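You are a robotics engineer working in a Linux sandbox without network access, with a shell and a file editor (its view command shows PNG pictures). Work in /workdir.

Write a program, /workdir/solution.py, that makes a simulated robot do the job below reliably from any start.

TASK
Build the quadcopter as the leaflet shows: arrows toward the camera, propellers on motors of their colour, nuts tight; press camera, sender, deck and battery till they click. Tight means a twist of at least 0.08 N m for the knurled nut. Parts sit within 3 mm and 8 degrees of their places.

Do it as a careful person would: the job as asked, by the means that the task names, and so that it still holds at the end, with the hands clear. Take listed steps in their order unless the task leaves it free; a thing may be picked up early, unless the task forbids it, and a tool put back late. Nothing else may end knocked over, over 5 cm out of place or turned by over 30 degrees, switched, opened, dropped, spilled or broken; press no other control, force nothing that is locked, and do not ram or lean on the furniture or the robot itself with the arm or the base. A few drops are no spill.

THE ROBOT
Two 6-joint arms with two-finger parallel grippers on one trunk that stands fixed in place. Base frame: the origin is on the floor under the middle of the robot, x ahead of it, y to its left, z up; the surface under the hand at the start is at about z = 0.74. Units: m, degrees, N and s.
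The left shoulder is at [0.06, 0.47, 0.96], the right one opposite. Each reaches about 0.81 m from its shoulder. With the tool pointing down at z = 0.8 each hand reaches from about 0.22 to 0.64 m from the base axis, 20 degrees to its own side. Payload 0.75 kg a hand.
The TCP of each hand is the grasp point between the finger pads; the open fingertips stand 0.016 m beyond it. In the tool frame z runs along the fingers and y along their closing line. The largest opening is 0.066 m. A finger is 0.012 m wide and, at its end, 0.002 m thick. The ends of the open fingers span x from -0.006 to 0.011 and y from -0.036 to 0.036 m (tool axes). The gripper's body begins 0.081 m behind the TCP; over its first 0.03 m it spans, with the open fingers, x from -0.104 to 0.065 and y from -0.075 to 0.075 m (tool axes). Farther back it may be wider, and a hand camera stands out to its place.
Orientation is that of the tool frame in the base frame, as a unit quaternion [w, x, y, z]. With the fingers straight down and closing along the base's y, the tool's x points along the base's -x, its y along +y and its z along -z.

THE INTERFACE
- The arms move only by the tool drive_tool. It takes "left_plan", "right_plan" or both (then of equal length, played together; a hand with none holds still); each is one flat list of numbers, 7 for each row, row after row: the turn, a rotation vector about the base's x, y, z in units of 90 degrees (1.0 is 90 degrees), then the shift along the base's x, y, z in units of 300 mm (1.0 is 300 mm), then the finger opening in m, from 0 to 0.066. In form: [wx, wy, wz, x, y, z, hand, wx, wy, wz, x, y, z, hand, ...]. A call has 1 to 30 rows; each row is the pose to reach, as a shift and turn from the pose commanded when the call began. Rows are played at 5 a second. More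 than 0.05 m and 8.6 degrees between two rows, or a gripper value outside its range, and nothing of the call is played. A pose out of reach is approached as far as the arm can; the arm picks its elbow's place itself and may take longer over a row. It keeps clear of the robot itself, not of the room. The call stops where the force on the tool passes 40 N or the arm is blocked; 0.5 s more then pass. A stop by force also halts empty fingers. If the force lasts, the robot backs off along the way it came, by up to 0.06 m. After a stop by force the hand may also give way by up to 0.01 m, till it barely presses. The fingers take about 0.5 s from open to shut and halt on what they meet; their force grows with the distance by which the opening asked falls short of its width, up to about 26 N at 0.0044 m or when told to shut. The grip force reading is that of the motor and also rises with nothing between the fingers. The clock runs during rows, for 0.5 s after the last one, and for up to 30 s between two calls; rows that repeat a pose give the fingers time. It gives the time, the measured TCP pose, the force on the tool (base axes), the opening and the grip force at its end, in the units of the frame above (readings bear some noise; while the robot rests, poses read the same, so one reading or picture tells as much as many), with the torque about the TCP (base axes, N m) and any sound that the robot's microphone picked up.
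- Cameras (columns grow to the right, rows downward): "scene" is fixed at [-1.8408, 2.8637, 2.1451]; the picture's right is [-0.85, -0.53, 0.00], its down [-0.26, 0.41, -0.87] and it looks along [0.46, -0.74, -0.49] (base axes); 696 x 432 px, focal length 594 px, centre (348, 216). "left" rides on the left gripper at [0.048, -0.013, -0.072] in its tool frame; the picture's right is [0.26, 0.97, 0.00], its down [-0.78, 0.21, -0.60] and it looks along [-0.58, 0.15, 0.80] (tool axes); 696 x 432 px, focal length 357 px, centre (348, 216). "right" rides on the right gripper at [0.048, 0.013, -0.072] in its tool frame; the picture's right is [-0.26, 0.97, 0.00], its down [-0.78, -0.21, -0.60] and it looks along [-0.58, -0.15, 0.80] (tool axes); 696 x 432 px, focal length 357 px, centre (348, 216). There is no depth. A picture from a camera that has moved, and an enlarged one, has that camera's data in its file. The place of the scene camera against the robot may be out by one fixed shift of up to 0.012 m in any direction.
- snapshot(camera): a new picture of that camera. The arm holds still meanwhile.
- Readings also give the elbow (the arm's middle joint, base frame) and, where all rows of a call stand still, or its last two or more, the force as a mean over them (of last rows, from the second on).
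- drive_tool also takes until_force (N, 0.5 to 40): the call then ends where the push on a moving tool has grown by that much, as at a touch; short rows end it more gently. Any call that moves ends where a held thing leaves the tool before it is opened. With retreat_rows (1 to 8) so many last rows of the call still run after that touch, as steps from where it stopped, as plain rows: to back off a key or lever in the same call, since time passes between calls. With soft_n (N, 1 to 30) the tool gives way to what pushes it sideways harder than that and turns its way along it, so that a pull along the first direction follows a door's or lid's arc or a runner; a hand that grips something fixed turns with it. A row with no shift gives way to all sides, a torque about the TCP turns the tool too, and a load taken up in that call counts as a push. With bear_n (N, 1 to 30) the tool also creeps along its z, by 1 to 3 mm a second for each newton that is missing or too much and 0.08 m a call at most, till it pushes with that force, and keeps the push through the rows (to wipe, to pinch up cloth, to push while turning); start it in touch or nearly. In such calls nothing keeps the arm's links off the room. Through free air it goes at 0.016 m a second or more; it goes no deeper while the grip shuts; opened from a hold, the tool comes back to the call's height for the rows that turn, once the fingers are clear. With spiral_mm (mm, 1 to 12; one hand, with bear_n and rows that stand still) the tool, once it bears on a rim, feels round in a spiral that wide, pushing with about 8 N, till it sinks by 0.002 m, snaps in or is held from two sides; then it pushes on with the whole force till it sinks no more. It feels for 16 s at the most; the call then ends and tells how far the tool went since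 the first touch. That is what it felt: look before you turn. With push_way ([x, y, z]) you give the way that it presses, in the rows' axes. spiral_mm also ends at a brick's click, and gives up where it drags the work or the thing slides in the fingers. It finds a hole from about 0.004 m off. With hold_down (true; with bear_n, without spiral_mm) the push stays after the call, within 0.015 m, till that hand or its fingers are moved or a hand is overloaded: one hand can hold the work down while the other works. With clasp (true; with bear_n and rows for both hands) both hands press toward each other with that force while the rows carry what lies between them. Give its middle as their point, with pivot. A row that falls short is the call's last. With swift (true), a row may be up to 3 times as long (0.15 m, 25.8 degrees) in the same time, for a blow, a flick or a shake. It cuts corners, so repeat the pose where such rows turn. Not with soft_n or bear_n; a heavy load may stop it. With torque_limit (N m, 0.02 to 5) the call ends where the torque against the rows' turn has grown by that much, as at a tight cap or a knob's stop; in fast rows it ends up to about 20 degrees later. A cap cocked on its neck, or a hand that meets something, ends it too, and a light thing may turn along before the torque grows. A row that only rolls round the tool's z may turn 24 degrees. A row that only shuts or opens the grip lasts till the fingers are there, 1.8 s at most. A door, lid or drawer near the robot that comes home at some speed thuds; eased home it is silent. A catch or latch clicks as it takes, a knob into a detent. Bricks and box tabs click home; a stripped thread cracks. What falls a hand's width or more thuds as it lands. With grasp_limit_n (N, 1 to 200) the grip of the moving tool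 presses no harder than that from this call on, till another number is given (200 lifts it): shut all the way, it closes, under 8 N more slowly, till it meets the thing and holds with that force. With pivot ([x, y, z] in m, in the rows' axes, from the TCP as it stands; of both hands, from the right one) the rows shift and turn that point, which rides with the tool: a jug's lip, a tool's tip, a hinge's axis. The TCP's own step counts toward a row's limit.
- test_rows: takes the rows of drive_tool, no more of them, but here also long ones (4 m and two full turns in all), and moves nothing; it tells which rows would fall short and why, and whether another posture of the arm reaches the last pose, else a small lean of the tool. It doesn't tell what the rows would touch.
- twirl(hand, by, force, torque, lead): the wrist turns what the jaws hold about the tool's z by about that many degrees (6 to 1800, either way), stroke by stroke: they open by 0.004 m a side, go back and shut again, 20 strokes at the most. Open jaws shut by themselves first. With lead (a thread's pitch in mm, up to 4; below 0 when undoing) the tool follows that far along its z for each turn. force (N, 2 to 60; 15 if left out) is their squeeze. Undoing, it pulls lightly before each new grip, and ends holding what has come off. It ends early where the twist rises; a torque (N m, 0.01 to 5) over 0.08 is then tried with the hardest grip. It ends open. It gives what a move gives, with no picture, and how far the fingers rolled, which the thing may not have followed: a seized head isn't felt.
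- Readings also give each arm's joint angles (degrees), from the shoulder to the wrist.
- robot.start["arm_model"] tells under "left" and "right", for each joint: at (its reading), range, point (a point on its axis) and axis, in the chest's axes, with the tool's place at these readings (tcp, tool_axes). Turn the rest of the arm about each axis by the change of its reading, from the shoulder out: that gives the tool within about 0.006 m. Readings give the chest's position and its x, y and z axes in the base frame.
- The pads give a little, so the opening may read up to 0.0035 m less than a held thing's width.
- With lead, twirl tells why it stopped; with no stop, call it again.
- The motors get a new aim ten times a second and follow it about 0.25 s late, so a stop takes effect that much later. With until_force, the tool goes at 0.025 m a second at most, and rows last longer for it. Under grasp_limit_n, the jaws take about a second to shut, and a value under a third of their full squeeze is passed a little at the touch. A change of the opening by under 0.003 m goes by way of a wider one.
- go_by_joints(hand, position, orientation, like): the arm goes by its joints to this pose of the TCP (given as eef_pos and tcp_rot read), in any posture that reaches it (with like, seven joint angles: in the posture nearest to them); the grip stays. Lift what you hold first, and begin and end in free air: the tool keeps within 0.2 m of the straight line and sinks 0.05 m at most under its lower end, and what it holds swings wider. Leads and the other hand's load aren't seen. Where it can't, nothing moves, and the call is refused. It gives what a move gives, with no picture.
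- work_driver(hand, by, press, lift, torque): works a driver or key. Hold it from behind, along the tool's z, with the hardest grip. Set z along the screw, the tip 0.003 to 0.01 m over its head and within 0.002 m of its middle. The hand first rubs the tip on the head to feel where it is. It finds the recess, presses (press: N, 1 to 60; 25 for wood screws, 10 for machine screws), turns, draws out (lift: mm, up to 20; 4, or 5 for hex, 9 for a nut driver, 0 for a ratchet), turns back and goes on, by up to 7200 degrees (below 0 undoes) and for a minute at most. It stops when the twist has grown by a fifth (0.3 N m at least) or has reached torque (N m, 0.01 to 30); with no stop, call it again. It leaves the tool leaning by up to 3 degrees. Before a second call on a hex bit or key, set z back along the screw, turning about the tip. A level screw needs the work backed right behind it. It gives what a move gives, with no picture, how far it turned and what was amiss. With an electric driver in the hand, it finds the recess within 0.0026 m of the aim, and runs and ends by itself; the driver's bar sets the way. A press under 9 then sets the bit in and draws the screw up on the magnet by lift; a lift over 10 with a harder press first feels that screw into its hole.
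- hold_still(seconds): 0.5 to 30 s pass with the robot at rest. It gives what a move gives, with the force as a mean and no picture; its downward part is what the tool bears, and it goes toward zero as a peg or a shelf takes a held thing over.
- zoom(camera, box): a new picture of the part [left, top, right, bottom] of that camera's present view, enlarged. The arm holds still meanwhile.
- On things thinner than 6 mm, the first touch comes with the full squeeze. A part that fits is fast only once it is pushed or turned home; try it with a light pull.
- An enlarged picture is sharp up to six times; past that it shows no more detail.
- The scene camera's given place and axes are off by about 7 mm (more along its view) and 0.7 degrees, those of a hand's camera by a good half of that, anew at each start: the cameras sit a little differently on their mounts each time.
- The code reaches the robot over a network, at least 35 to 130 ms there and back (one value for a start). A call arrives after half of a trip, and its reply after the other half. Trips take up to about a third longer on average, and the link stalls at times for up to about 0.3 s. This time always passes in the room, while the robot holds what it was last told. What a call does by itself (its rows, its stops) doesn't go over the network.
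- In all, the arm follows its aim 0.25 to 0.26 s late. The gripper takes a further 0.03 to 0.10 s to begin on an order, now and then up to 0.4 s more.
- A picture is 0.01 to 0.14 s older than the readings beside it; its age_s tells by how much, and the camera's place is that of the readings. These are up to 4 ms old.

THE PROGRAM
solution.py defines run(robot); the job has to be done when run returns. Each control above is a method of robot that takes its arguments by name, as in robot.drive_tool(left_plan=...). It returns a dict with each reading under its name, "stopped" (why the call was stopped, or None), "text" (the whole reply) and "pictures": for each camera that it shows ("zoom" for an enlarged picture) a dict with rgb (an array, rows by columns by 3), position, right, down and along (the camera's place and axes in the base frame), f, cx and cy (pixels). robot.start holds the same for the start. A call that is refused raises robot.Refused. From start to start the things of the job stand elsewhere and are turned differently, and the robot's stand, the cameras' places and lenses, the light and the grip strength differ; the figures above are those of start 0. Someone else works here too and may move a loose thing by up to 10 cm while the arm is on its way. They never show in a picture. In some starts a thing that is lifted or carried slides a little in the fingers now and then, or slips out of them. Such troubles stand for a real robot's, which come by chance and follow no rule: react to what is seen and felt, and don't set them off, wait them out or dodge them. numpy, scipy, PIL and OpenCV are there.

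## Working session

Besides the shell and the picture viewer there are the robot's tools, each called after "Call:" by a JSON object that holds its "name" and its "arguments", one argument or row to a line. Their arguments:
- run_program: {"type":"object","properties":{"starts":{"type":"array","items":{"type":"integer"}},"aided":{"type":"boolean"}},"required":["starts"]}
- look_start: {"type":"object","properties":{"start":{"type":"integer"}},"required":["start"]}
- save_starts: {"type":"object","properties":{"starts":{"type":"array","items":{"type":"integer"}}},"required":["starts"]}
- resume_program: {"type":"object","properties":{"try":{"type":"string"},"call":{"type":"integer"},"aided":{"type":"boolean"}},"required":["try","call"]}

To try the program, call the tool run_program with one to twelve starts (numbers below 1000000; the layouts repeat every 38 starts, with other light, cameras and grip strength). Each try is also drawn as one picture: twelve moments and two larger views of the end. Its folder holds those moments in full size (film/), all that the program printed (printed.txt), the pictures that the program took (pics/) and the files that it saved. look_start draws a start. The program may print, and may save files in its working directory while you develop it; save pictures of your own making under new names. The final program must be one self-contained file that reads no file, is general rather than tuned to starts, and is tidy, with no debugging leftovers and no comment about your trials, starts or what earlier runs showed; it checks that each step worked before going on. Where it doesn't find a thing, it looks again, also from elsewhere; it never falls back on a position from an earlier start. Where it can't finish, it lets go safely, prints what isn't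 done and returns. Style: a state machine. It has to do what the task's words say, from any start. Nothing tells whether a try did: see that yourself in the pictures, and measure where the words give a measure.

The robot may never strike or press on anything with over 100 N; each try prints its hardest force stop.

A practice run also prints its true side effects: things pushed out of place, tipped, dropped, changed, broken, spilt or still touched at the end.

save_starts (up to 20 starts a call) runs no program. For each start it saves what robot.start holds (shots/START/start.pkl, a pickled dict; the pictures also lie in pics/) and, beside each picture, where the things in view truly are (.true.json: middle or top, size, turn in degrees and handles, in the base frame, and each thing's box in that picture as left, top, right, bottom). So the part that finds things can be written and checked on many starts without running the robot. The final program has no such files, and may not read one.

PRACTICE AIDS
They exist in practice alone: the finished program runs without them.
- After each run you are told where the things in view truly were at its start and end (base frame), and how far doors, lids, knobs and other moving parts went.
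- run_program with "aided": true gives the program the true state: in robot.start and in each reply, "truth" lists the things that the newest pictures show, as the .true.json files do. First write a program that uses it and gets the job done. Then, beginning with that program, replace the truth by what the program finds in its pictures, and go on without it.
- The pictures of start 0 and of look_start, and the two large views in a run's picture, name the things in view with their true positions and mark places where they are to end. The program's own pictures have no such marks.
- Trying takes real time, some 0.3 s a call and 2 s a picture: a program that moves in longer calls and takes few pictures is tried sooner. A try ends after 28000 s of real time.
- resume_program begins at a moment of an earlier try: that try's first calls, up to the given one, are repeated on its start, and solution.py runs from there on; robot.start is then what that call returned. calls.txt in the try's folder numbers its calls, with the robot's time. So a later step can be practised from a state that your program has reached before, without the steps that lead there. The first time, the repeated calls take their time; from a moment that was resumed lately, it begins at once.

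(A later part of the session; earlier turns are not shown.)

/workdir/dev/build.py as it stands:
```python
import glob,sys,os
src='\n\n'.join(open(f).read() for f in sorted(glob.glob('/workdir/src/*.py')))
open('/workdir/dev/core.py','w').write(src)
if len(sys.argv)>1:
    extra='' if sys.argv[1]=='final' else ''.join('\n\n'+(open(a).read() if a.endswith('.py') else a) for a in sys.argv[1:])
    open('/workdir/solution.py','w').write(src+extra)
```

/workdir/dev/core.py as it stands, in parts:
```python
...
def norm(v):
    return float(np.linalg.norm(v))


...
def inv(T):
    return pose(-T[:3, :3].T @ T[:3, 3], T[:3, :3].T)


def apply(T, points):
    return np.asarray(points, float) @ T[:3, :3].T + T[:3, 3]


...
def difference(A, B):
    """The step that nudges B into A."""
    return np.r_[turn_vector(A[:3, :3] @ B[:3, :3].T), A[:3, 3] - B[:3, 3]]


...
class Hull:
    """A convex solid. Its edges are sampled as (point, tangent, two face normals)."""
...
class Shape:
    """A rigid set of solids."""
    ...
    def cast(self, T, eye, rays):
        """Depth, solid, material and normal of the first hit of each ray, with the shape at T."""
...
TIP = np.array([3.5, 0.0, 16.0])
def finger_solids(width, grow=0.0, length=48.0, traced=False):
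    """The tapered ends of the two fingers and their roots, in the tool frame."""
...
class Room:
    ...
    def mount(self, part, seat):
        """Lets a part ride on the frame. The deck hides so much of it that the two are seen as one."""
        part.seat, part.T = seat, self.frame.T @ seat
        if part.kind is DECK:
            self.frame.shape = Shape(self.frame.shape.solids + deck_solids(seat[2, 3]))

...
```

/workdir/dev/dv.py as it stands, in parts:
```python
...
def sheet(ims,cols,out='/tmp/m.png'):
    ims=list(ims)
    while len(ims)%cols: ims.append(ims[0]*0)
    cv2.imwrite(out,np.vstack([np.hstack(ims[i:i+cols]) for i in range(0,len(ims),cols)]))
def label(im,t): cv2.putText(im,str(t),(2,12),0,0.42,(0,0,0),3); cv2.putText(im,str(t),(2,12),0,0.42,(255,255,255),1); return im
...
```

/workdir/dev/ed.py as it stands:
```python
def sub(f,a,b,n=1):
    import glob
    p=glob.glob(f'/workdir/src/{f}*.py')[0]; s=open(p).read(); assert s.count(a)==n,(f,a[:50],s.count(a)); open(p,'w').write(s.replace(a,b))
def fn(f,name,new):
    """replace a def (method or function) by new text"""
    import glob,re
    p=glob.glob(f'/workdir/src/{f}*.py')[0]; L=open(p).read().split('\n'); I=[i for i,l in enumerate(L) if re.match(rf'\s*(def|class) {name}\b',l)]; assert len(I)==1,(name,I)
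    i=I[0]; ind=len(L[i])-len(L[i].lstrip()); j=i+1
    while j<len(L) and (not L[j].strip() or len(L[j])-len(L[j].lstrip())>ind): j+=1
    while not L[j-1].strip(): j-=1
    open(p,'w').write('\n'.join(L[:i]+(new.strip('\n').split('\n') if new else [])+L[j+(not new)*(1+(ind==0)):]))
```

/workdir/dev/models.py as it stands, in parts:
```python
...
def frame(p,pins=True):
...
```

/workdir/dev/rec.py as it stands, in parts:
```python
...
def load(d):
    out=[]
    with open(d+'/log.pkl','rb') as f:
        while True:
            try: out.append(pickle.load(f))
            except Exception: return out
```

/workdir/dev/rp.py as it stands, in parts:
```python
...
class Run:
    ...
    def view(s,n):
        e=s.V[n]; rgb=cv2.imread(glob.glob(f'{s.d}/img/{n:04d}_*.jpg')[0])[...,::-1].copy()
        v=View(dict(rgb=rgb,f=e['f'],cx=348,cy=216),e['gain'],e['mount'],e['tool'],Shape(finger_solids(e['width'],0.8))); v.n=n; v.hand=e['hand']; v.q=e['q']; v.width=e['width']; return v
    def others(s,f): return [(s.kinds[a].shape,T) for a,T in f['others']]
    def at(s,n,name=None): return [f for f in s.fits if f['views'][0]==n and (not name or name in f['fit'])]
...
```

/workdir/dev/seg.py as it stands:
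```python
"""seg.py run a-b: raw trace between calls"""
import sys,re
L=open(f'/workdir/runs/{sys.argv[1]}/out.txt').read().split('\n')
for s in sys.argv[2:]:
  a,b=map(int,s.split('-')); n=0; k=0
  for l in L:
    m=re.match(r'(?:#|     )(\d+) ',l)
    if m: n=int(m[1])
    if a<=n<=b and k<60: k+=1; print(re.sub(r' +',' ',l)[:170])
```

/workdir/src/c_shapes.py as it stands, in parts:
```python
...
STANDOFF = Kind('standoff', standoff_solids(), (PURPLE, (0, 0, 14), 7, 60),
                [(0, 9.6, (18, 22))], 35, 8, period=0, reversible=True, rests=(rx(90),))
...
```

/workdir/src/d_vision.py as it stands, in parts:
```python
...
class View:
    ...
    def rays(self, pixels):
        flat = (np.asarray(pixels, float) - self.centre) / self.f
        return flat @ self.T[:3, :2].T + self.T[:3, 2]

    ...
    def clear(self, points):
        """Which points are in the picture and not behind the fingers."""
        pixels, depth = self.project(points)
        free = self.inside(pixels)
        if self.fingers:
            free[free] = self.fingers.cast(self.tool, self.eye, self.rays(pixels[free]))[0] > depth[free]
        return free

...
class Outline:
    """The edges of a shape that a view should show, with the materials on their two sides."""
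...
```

View /tmp/m.png

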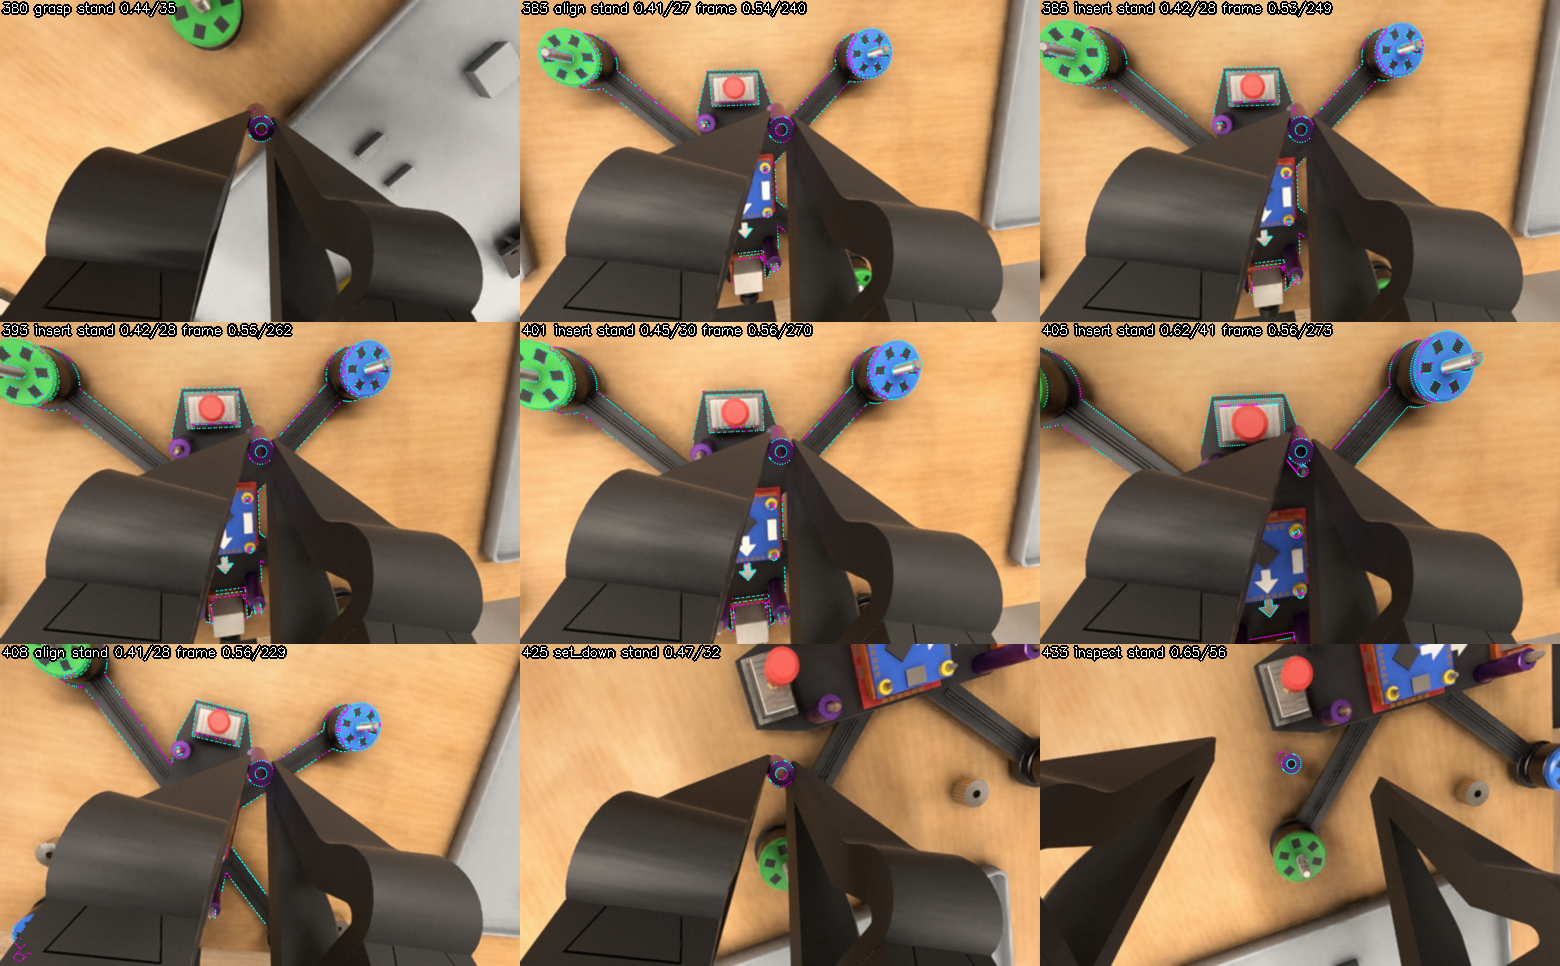

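```bash
cd /workdir/dev; python seg.py 025_start57 372-384 | grep "standoff q"; cat > t_x.py <<'E'
from rp import *
np.set_printoptions(precision=1,suppress=True,linewidth=170)
for run,n in (('025_start43',357),('025_start43',330),('025_start57',385),('025_start70',270)):
    r=Run(run); v=r.view(n); f=r.at(n,'stand')[0]; T=f['T']
    P=apply(T,[[4.7*np.cos(a),4.7*np.sin(a),28] for a in np.arange(0,6.2,0.6)]+[[0,0,28]])
    print(run,v.width,v.clear(P).astype(int),'top in tool',apply(inv(v.tool),P[-1]),'bottom',apply(inv(v.tool),T[:3,3]),v.mount[:3,3],len(Outline(STANDOFF.shape,T,v,[]).points),len(Outline(STANDOFF.shape,T,v,r.others(f)).points))
E
python t_x.py; grep -n "def finger_solids" -A22 ../src/c_shapes.py; grep -n "^class Kind" -A62 ../src/c_shapes.py
```

```text
 373 standoff q0.61 s53 [ 0. 0. 0. 0.2 -0. 0. ]
 375 standoff q0.46 s86 [ 0.1 0.3 -0.5 -0.3 0.2 -0. ]
 377 standoff q0.32 s43 [ 0.2 0.3 6.2 -0.5 0.3 0.1]
 380 standoff q0.33 s29 [-0.3 -0.7 0. -0.4 -0.2 0.1]
 380 standoff q0.44 s35 [ 1.8 -8.4 -0.3 4.1 0.9 -0. ]
 383 standoff q0.41 s28 [ 0.2 0.1 0. -0.3 0.1 0. ]
 383 standoff q0.41 s27 [ 0.2 0.2 0. -0.1 0.1 0. ]
025_start43 8.6 [0 1 1 1 0 0 0 0 0 0 0 0] top in tool [5.5 0.4 5.9] bottom [-1.9  0.4 33. ] [ 42.5 -15.  -66.5] 42 42
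025_start43 8.9 [0 0 0 0 0 0 0 0 0 0 0 0] top in tool [1.1 0.1 6.6] bottom [ 8.2  0.2 33.7] [ 42.5 -15.  -66.5] 35 35
025_start57 8.6 [0 1 1 1 1 0 1 1 1 1 0 1] top in tool [6.2 0.2 7.8] bottom [-5.1 -1.3 33.4] [ 54.1 -13.3 -78.5] 63 63
025_start70 8.9 [1 1 1 1 1 1 1 1 1 1 1 1] top in tool [ 1.9 -0.   5.9] bottom [ 2.1  0.5 33.9] [ 49.  -11.  -70.2] 81 81
7:def finger_solids(width, grow=0.0, length=48.0, traced=False):
8-    """The tapered ends of the two fingers and their roots, in the tool frame."""
9-    def section(back, bulge=0.0):
10-        return [[x, width / 2 + y, TIP[2] - back + (grow if back == 0 else 0)]
11-                for x in (-1.5 - 0.355 * back - grow, 8.5 + 0.204 * back + bulge + grow)
12-                for y in (0.098 * back - grow, min(1.55 + 0.435 * back, 25.5) + grow)]
13-
14-    end = np.array(section(0) + section(length))
15-    root = np.array(section(47) + section(56, 9.5) + section(66, 10) + section(80))
16-    return [Hull(corners * [1, side, 1], DARK, traced and corners is end)
17-            for corners in (end, root) for side in (-1, 1)]
18-
19-
20-def rectangle(x0, x1, y0, y1, z, spacing, filled=False):
21-    xs, ys = (np.linspace(a, b, 2 + int(abs(b - a) / spacing)) for a, b in ((x0, x1), (y0, y1)))
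22-    return [(x, y, z) for x in xs for y in ys if filled or x in xs[[0, -1]] or y in ys[[0, -1]]]
23-
24-
25-@functools.lru_cache(None)
26-def gripper_points(shut, opened):
27-    """Points round the fingertips and the fingers as they move between two openings, and round the body."""
28-    def fingers(backs, spacing):
29-        return np.array([point for back in backs for side in (-1, 1) for point in rectangle(
174:class Kind:
175-    """What there is to know about one kind of part.
176-
177-    mark: the colour that gives it away, where that is, and the size range of its patch.
178-    holds: (yaw of the tool, width, fingertip heights with the best first).
179-    asides: how far off its middle it may be held, away from the hand's camera, and at what cost.
180-    entry: how far above its seat it meets the first pin or wall.
181-    slides: from how far above its seat it slides home by itself or is pressed home.
182-    period: the turn after which it looks the same; reversible: so it does upside down.
183-    twins: the turns after which it only has the same outline.
184-    rests: the ways it can lie besides upright; lean: how far from level it tends to lie.
185-    ends: the ways to set it down so that it can be stood up next, or topples upright.
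186-    quality: the least share of its edges that must show for it to count as found.
187-    """
188-
189-    def __init__(self, name, solids, mark, holds, entry=0, slides=2.6, period=360, reversible=False,
190-                 twins=(), rests=(), ends=(), lean=0.5, clicks=False, quality=0.2, asides=((0, 0),)):
191-        self.name, self.shape, self.holds = name, Shape(solids), holds
192-        self.colour, self.mark, self.sizes = mark[0], np.array(mark[1], float), mark[2:]
193-        self.entry, self.slides, self.period, self.twins = entry, slides, period, twins
194-        self.rests, self.ends = [np.eye(3), *rests], ends
195-        self.lean, self.clicks, self.quality = lean, clicks, quality
196-        self.height = self.shape.corners[:, 2].max()
197-        flips = [pose(), pose(self.height * UP, rx(180))][:1 + reversible]
198-        self.symmetries = np.array([pose(R=rz(yaw)) @ flip for flip in flips
199-                                    for yaw in range(0, 360, period or 15)])
200-        steepest = 90 if any(abs(R[2, 2]) < 0.5 for R in rests) else 45
201-        self.grasps = [Grasp(grasp_pose(yaw + flip, pitch, height, off), width, 1.5 * rank + cost)
202-                       for yaw, width, heights in holds for rank, height in enumerate(heights)
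203-                       for flip in (0, 180)[:1 + (period == 360)]
204-                       for pitch in range(-steepest, steepest + 1, 5) for off, cost in asides]
205-
206-    def rest(self, T):
207-        """The way of lying that is nearest to a pose."""
208-        return max(self.rests, key=lambda R: ((T @ self.symmetries)[:, 2, :3] @ R[2]).max())
209-
210-    def slant(self, T):
211-        """The angle between a pose and the nearest way of lying."""
212-        return np.degrees(np.arccos(min(((T @ self.symmetries)[:, 2, :3] @ self.rest(T)[2]).max(), 1)))
213-
214-    def turns(self, rest, step):
215-        """The different-looking ways to turn it on the table as it lies."""
216-        full = (self.period or 1) if abs(rest[2, 2]) > 0.9 else 360
217-        return [rz(yaw) @ rest for yaw in range(0, full, step)]
218-
219-    def tugs(self, T):
220-        """Crooked or far-off grasps across parallel sides that only serve to drag it, however it lies."""
221-        holds, middle = [], apply(T, self.shape.middles[0]) - 2 * UP
222-        across = np.arange(-40.0, 41)
223-        for yaw in range(0, 180, 10):
224-            if self in FRAMES:
225-                holds += [(apply(T, [x, y, 19]), yaw, 27.8, 0) for x, y in MOTORS]
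226-                continue
227-            for off in self.shape.radius * np.array([-0.4, 0, 0.4]):
228-                lines = np.array([(off + x, y, 0) for x in (-5, 5) for y in across]) @ rz(yaw).T
229-                inside = self.shape.distance(apply(inv(T), middle + lines)).reshape(2, -1) < 0.6
230-                if inside.any(1).all():
231-                    ends = np.array([across[line][[0, -1]] for line in inside])
232-                    skew = ends[1] - ends[0]
233-                    if np.ptp(skew) < 2 and np.abs(skew).max() < 7 and np.ptp(ends) < OPEN - 13:
234-                        holds.append((middle + rz(yaw) @ [off, ends.mean(), 0], yaw, np.ptp(ends),
235-                                      np.abs(skew).sum() + 2 * abs(np.sign(off))))
236-        return [Grasp(inv(T) @ pose(point) @ grasp_pose(yaw + flip, pitch, 0), width, cost)
```

```bash
cd /workdir/dev; cat > t_x.py <<'E'
from rp import *
ims=[]
for run,n in (('025_start43',357),('025_start43',330),('025_start57',385),('025_start70',270),('025_start43',128),('025_start69',666)):
    r=Run(run); n=max(k for k in r.V if k<=n); v=r.view(n); im=np.clip((v.rgb[...,::-1]/255.)**0.55*255,0,255).astype(np.uint8).copy()
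    px=np.stack(np.meshgrid(np.arange(696),np.arange(432)),-1).reshape(-1,2)
    for g,col in ((0,(0,255,0)),(0.8,(0,0,255))):
        for part in (slice(0,2),slice(2,4)):
            m=np.isfinite(d:=Shape(finger_solids(v.width,g)[part]).cast(v.tool,v.eye,v.rays(px))[0])&(d<1e3)
            cv2.drawContours(im,cv2.findContours(m.reshape(432,696).astype(np.uint8),cv2.RETR_LIST,cv2.CHAIN_APPROX_NONE)[0],-1,col,1)
    ims.append(label(im[60:,120:620].copy(),f'{run} {n} {v.width}'))
sheet(ims,3)
E
python t_x.py
```

```text
(no output)
```

View /tmp/m.png

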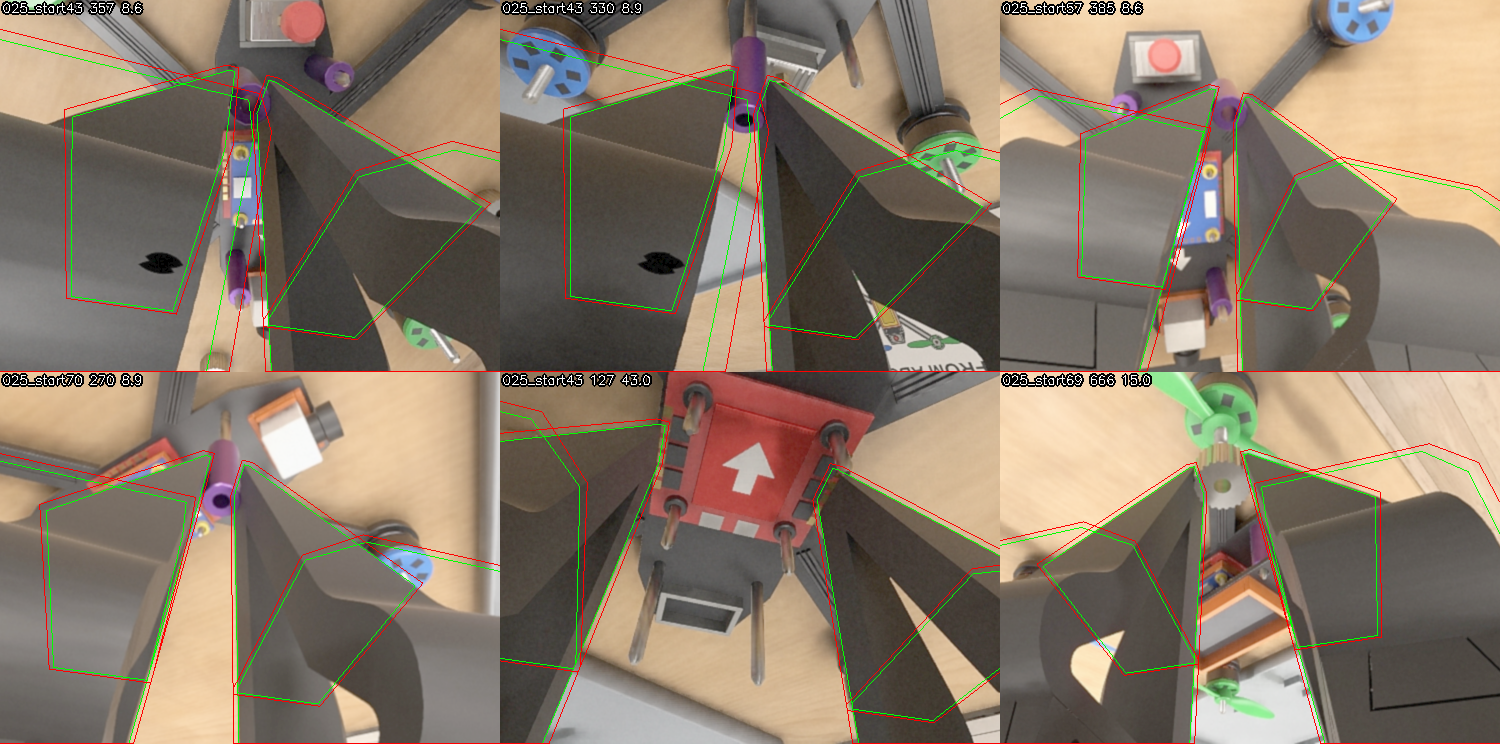

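```bash
cd /workdir/dev; python - <<'E'
from ed import *
fn('c','finger_solids','''
def finger_solids(width, grow=0.0, length=48.0, traced=False):
    """The tapered ends of the two fingers and their roots, in the tool frame."""
    def section(back, grow, bulge=0.0):
        return [[x, width / 2 + y, TIP[2] - back + (grow if back == 0 else 0)]
                for x, bevel in ((-1.5 - 0.355 * back - grow, 0), (8.5 + 0.204 * back + bulge + grow, bulge / 9))
                for y in (0.098 * back + bevel - grow, min(1.55 + 0.435 * back, 25.5) + grow)]

    end = np.array(section(0, grow) + section(length, grow))
    root = np.array(section(47, 0) + section(56, 0, 7) + section(62, 0, 9) + section(68, 0, 8) + section(80, 0))
    return [Hull(corners * [1, side, 1], DARK, traced and corners is end)
            for corners in (end, root) for side in (-1, 1)]
''')
E
python build.py; python t_x.py; grep -n "finger_solids" ../src/*.py | cut -c1-170
```

```text
../src/c_shapes.py:7:def finger_solids(width, grow=0.0, length=48.0, traced=False):
../src/e_arm.py:155:                    Shape(finger_solids(self.width, 0.8)))
../src/f_find.py:230:    fingers = Shape(finger_solids(OPEN, 0, 40, True) + finger_solids(OPEN, -0.01))
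```

View /tmp/m.png

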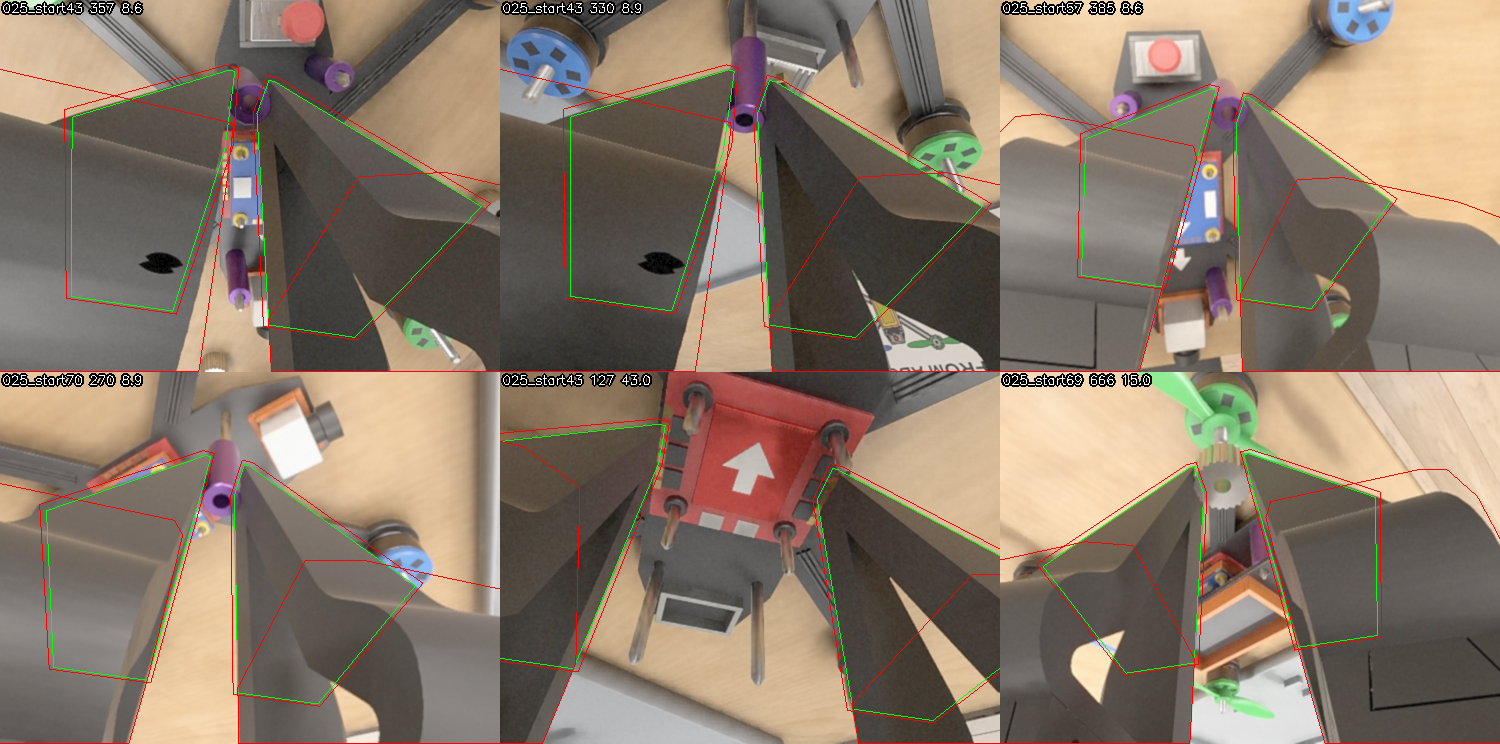

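```bash
cd /workdir/dev; python - <<'E'
from ed import *
sub('c','section(56, 0, 7) + section(62, 0, 9) + section(68, 0, 8)','section(56, 0, 6) + section(62, 0, 8) + section(68, 0, 8)')
E
python build.py; cat > t_wide.py <<'E'
from rp import *
np.set_printoptions(precision=1,suppress=True,linewidth=170)
for d in sorted(sum([glob.glob(f'/workdir/runs/{x}_start*') for x in sys.argv[1:]],[])):
    F=[]
    with open(d+'/fits.pkl','rb') as f:
        while True:
            try: e=pickle.load(f)
            except Exception: break
            if 'fit' in e: F.append(e)
    for a,b in zip(F,F[1:]):
        if a['fit']==b['fit'] and a['views']==b['views'] and a['reach']==3 and b['reach']==10:
            D=difference(b['T'],a['guess']); D[2]*=a['fit'] not in('nut','standoff')
            slid=norm(difference(a['T'],a['guess'])/[3,3,3,1,1,1])>1 and a['tag']!='grasp'
            qa=a['q']*(a['q']>=.22 and a['support']>=12)
            if b['q']>qa+(-.02 if slid else .08) and b['q']>.25 and b['support']>=12 and (norm(D[:3])>3 or norm(D[3:])>1.5): print(d[-11:],a['views'][0],a['tag'],a['fit'],f"{a['q']:.2f}/{a['support']:.0f} -> {b['q']:.2f}/{b['support']:.0f}",'slid'*int(slid),D)
E
python t_wide.py 025 023 | head -60
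```

```text
023_start10 932 insert battery 0.31/93 -> 0.41/139 slid [ 3.1 -0.3  0.4  0.2  1.1 -0.5]
023_start16 302 align sender 0.45/73 -> 0.52/82 slid [-0.1 -0.6 -0.3  0.3 -0.3 -2.5]
023_start16 452 align deck 0.41/293 -> 0.55/418 slid [ 4.7 -0.1  0.1  0.1  0.8 -2.2]
023_start16 972 align battery 0.53/178 -> 0.53/180 slid [ 1.4  1.8 -0.2 -1.1  0.7 -1.4]
/023_start2 710 insert nut 0.64/48 -> 0.68/52 slid [ 1.9 -3.1 -0.   0.8  0.8  0.9]
023_start29 86 set_down frame 0.47/177 -> 0.60/232 slid [ 0.1 -0.1  0.1  0.   0.  -3.8]
023_start29 267 insert standoff 0.55/45 -> 0.56/45 slid [-2.1 -1.4  0.   1.1 -1.3 -0.4]
023_start29 356 insert standoff 0.70/65 -> 0.81/73 slid [-1.7 -1.6  0.   1.3 -1.2 -0.9]
023_start31 643 align green propeller 0.62/151 -> 0.70/167 slid [ 0.1  0.7 -5.1  0.  -0.  -0.3]
023_start31 773 align nut 0.67/50 -> 0.81/58 slid [-1.   0.1  0.   0.8  0.3 -2.9]
/023_start6 460 align green propeller 0.12/28 -> 0.62/139 slid [ 0.3  0.2  7.5 -0.2  0.4 -0.5]
/023_start6 523 set_down frame 0.00/0 -> 0.55/17  [-1.7  0.2 -0.5 -1.1 -0.7  1.8]
/023_start6 563 align blue propeller 0.50/153 -> 0.75/221 slid [-0.3  0.8 -5.1 -0.1 -0.7  0.6]
/023_start7 564 align green propeller 0.59/136 -> 0.71/167 slid [ 0.1 -0.5  4.2  0.2 -0.4 -1.1]
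025_start41 553 insert standoff 0.49/13 -> 0.56/15 slid [-3.3 -2.1 -0.  -1.1  1.  -0.5]
025_start41 565 insert standoff 0.40/8 -> 0.54/13  [ 2.2  2.1 -0.  -0.7 -0.3  2.5]
025_start41 869 insert green propeller 0.09/15 -> 0.57/72 slid [ 0.1  2.6 22.  -0.1  1.9  1.1]
025_start43 334 insert standoff 0.31/12 -> 0.34/15  [ 0.3 -0.6 -0.  -0.7  0.6  1.8]
025_start43 359 insert standoff 0.33/15 -> 0.52/17  [10.2  3.  -0.  -1.1  4.7  0.3]
025_start43 467 set_down deck 0.26/214 -> 0.54/396 slid [-0.8  9.5  0.4 -0.1  0.   3.2]
025_start43 471 set_down deck 0.42/291 -> 0.61/432 slid [ 2.9  3.7 -0.3  0.6 -0.2 -3.5]
025_start43 475 set_down deck 0.64/434 -> 0.66/451 slid [-1.7  4.8 -0.3 -0.6 -0.4 -2.2]
025_start43 479 set_down deck 0.57/403 -> 0.67/471 slid [ 2.9 -0.1  0.6  0.3  0.2 -1.9]
025_start43 489 set_down deck 0.64/449 -> 0.68/470 slid [ 3.6  1.1 -0.6 -0.4  0.3 -2.1]
025_start57 380 grasp standoff 0.33/29 -> 0.44/35  [ 1.5 -9.1 -0.   3.8  0.8  0.1]
025_start65 988 grasp battery 0.20/67 -> 0.40/116  [ 1.3  0.2  1.4 -5.  -3.7 -4.2]
025_start69 251 set_down sender 0.46/66 -> 0.50/73 slid [ 1.2 -0.8  2.7  0.7  1.3 -1.6]
025_start69 504 align blue propeller 0.55/181 -> 0.81/252 slid [ 0.1  0.2 -6.8  0.1  0.3  0.6]
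025_start70 85 set_down frame 0.44/276 -> 0.64/427 slid [ 0.4 -0.3 -0.1  0.1  0.1 -2.9]
025_start70 233 align sender 0.36/61 -> 0.59/97 slid [-0.7  0.4 -0.1  0.  -0.3 -3.8]
025_start71 439 align blue propeller 0.55/137 -> 0.68/169 slid [ 0.3  0.   5.1  0.2  1.1 -1.8]
025_start90 164 align spacer 0.58/223 -> 0.73/281 slid [ 0.  -0.3  0.5  0.1  0.2 -2.8]
025_start90 308 insert standoff 0.35/21 -> 0.43/17  [ 1.2  0.9  0.   0.4 -0.4 -1.6]
```

```bash
cd /workdir/dev; cat multi.py | head -12; python multi.py 3 520 025_start67:218 025_start60:520 025_start43:441 025_start67:229- 025_start60:533- 025_start43:454- 2>&1 | tail -3; grep -n "def grasp_pose" -A5 ../src/c_shapes.py; grep -n "def put" -B1 -A22 ../src/h_room.py; grep -n "def expected" -A26 ../src/h_room.py
```

```text
"""multi.py cols size run:start:n[:name][-] ..."""
from rp import *
R={}; ims=[]; size=int(sys.argv[2])
for a in sys.argv[3:]:
    p=a.strip('-').split(':'); d=f'{int(p[0]):03d}_start{p[1]}'; r=R.get(d) or R.setdefault(d,Run(d)); name=p[3] if len(p)>3 else None
    im=r.show(max(k for k in r.V if k<=int(p[2]) and (not name or r.at(k,name))),name,size,a[-1]!='-'); ims.append(im)
h=max(i.shape[0] for i in ims); sheet([cv2.copyMakeBorder(i,0,h-i.shape[0],0,0,0) for i in ims],int(sys.argv[1]))
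    p=a.strip('-').split(':'); d=f'{int(p[0]):03d}_start{p[1]}'; r=R.get(d) or R.setdefault(d,Run(d)); name=p[3] if len(p)>3 else None
                                    ~~~^^^^^^
ValueError: invalid literal for int() with base 10: '025_start67'
167:def grasp_pose(yaw, pitch, height, aside=0.0):
168-    """The tool's pose on a part, leaning about the line along which it closes."""
169-    R = rz(yaw) @ ry(180 - pitch)
170-    lean = R[:, 2] * [1, 1, 0]
171-    return pose((height + 3 * norm(lean)) * UP + 1.2 * lean + aside * rz(yaw)[:, 0] - R @ TIP, R)
172-
182-
183:    def put(self, thing, T):
184-        thing.T = T
185-        for rider in self.with_riders(thing)[1:]:
186-            rider.T = T @ rider.seat
187-
188-    def mount(self, part, seat):
189-        """Lets a part ride on the frame. The deck hides so much of it that the two are seen as one."""
190-        part.seat, part.T = seat, self.frame.T @ seat
191-        if part.kind is DECK:
192-            self.frame.shape = Shape(self.frame.shape.solids + deck_solids(seat[2, 3]))
193-
194-    def around(self, thing):
195-        """The shapes and poses of what may hide a thing."""
196-        return [(other.shape, other.T) for other in self.things()
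197-                if other is not thing and (other.kind is not DECK or other.seat is None)
198-                and norm(other.middle - thing.middle) < other.shape.radius + thing.shape.radius + 30]
199-
200-    def floor(self, points):
201-        """The z of the table or of a tray's floor under each point."""
202-        inside = [(np.abs(apply(inv(tray.T), points)[..., :2]) < TRAY).all(-1) for tray in self.trays]
203-        return TABLE + 4.0 * np.any(inside, axis=0)
204-
205-    def expected(self, thing, reach, view):
205:    def expected(self, thing, reach, view):
206-        """The pose at which to look for a thing and its covariance. Low things stand on the floor.
207-        The more the tool leans, the less well its pose is known."""
208-        doubt = 2.5 * ramp(180 - tilt_of(view.tool), 20, 50)
209-        if thing is self.frame:
210-            return on_table(thing.T), spread(0.3, 0.5 + reach / 3, reach, 0.8)
211-        lift = apply(thing.T, thing.shape.corners)[:, 2].min() - self.floor(thing.middle)
212-        lean = 5 if thing.kind.slant(thing.T) > 6 else thing.kind.lean
213-        if lift < 3.5 and lean < 1:
214-            return raised(thing.T, -0.3 - lift), spread(0.4 + doubt / 2, 8, 10, 0.25 + doubt)
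215-        return thing.T, spread(lean + 0.3 + doubt / 2, 8, 10, 2 + doubt / 2)
216-
217-    def see_trays(self, view):
218-        """Corrects the places of the trays, which slide easily."""
219-        for tray in self.trays[:2]:
220-            fit = refine(TRAY_OUTLINE, tray.T, [view], tray.T, spread(0.02, 0.5, 2, 0.1),
221-                         self.around(tray), rounds=((12, 6, 2), (3, 1.2, 0.8)))
222-            if fit.quality > 0.4 and fit.support > 60:
223-                tray.T = on_table(fit.T)
224-        self.trays[2].T = self.trays[0].T
225-
226-    def heights(self, without=()):
227-        return Heights(self.ground, [thing for thing in self.things() if thing not in without])
228-
229-    def missing(self, kind):
230-        return KIT[kind] - sum(part.kind is kind for part in self.parts)
231-
```

View /tmp/m.png

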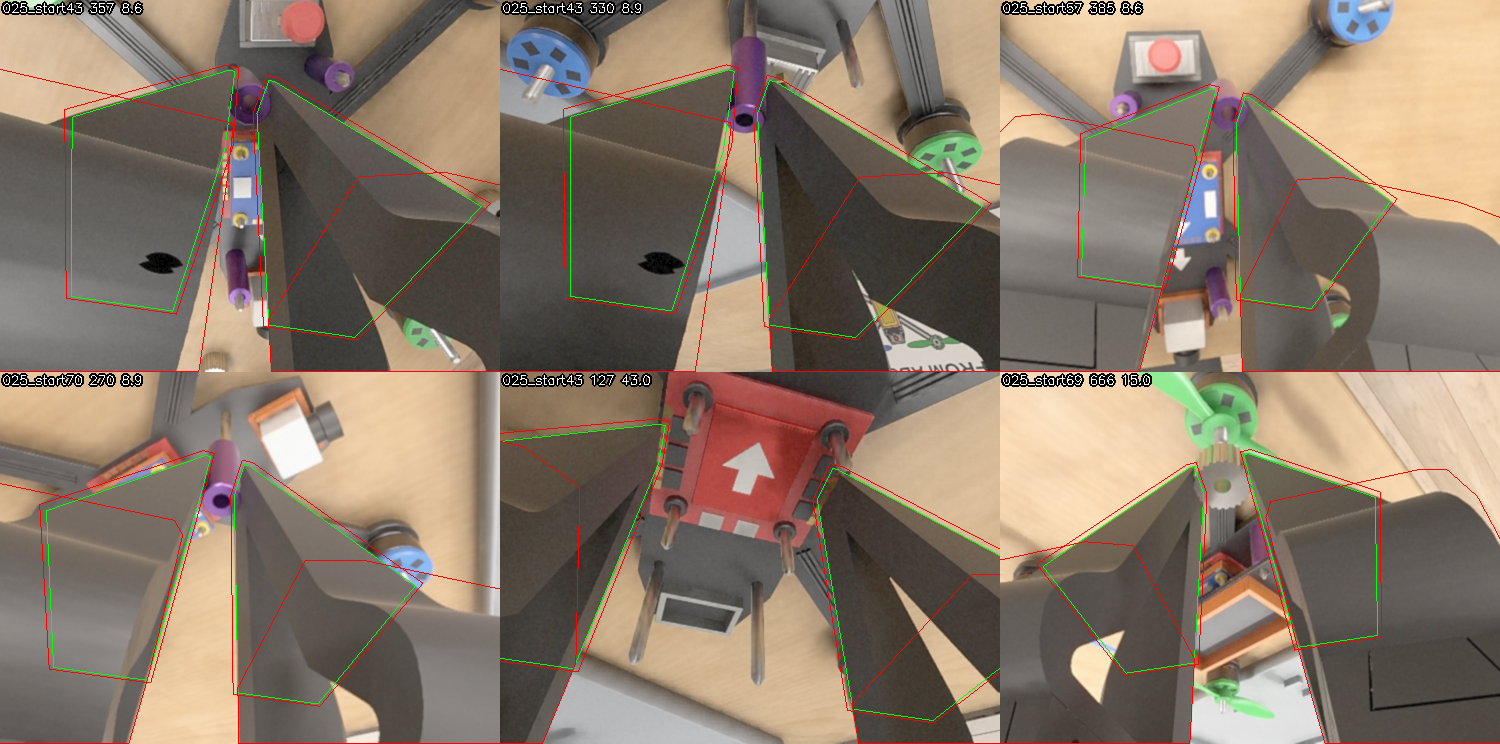

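```bash
cd /workdir/dev; python multi.py 3 440 25:67:222 25:60:526 25:43:447 25:67:229- 25:60:533- 25:43:454- 2>&1 | tail -3
```

```text
(no output)
```

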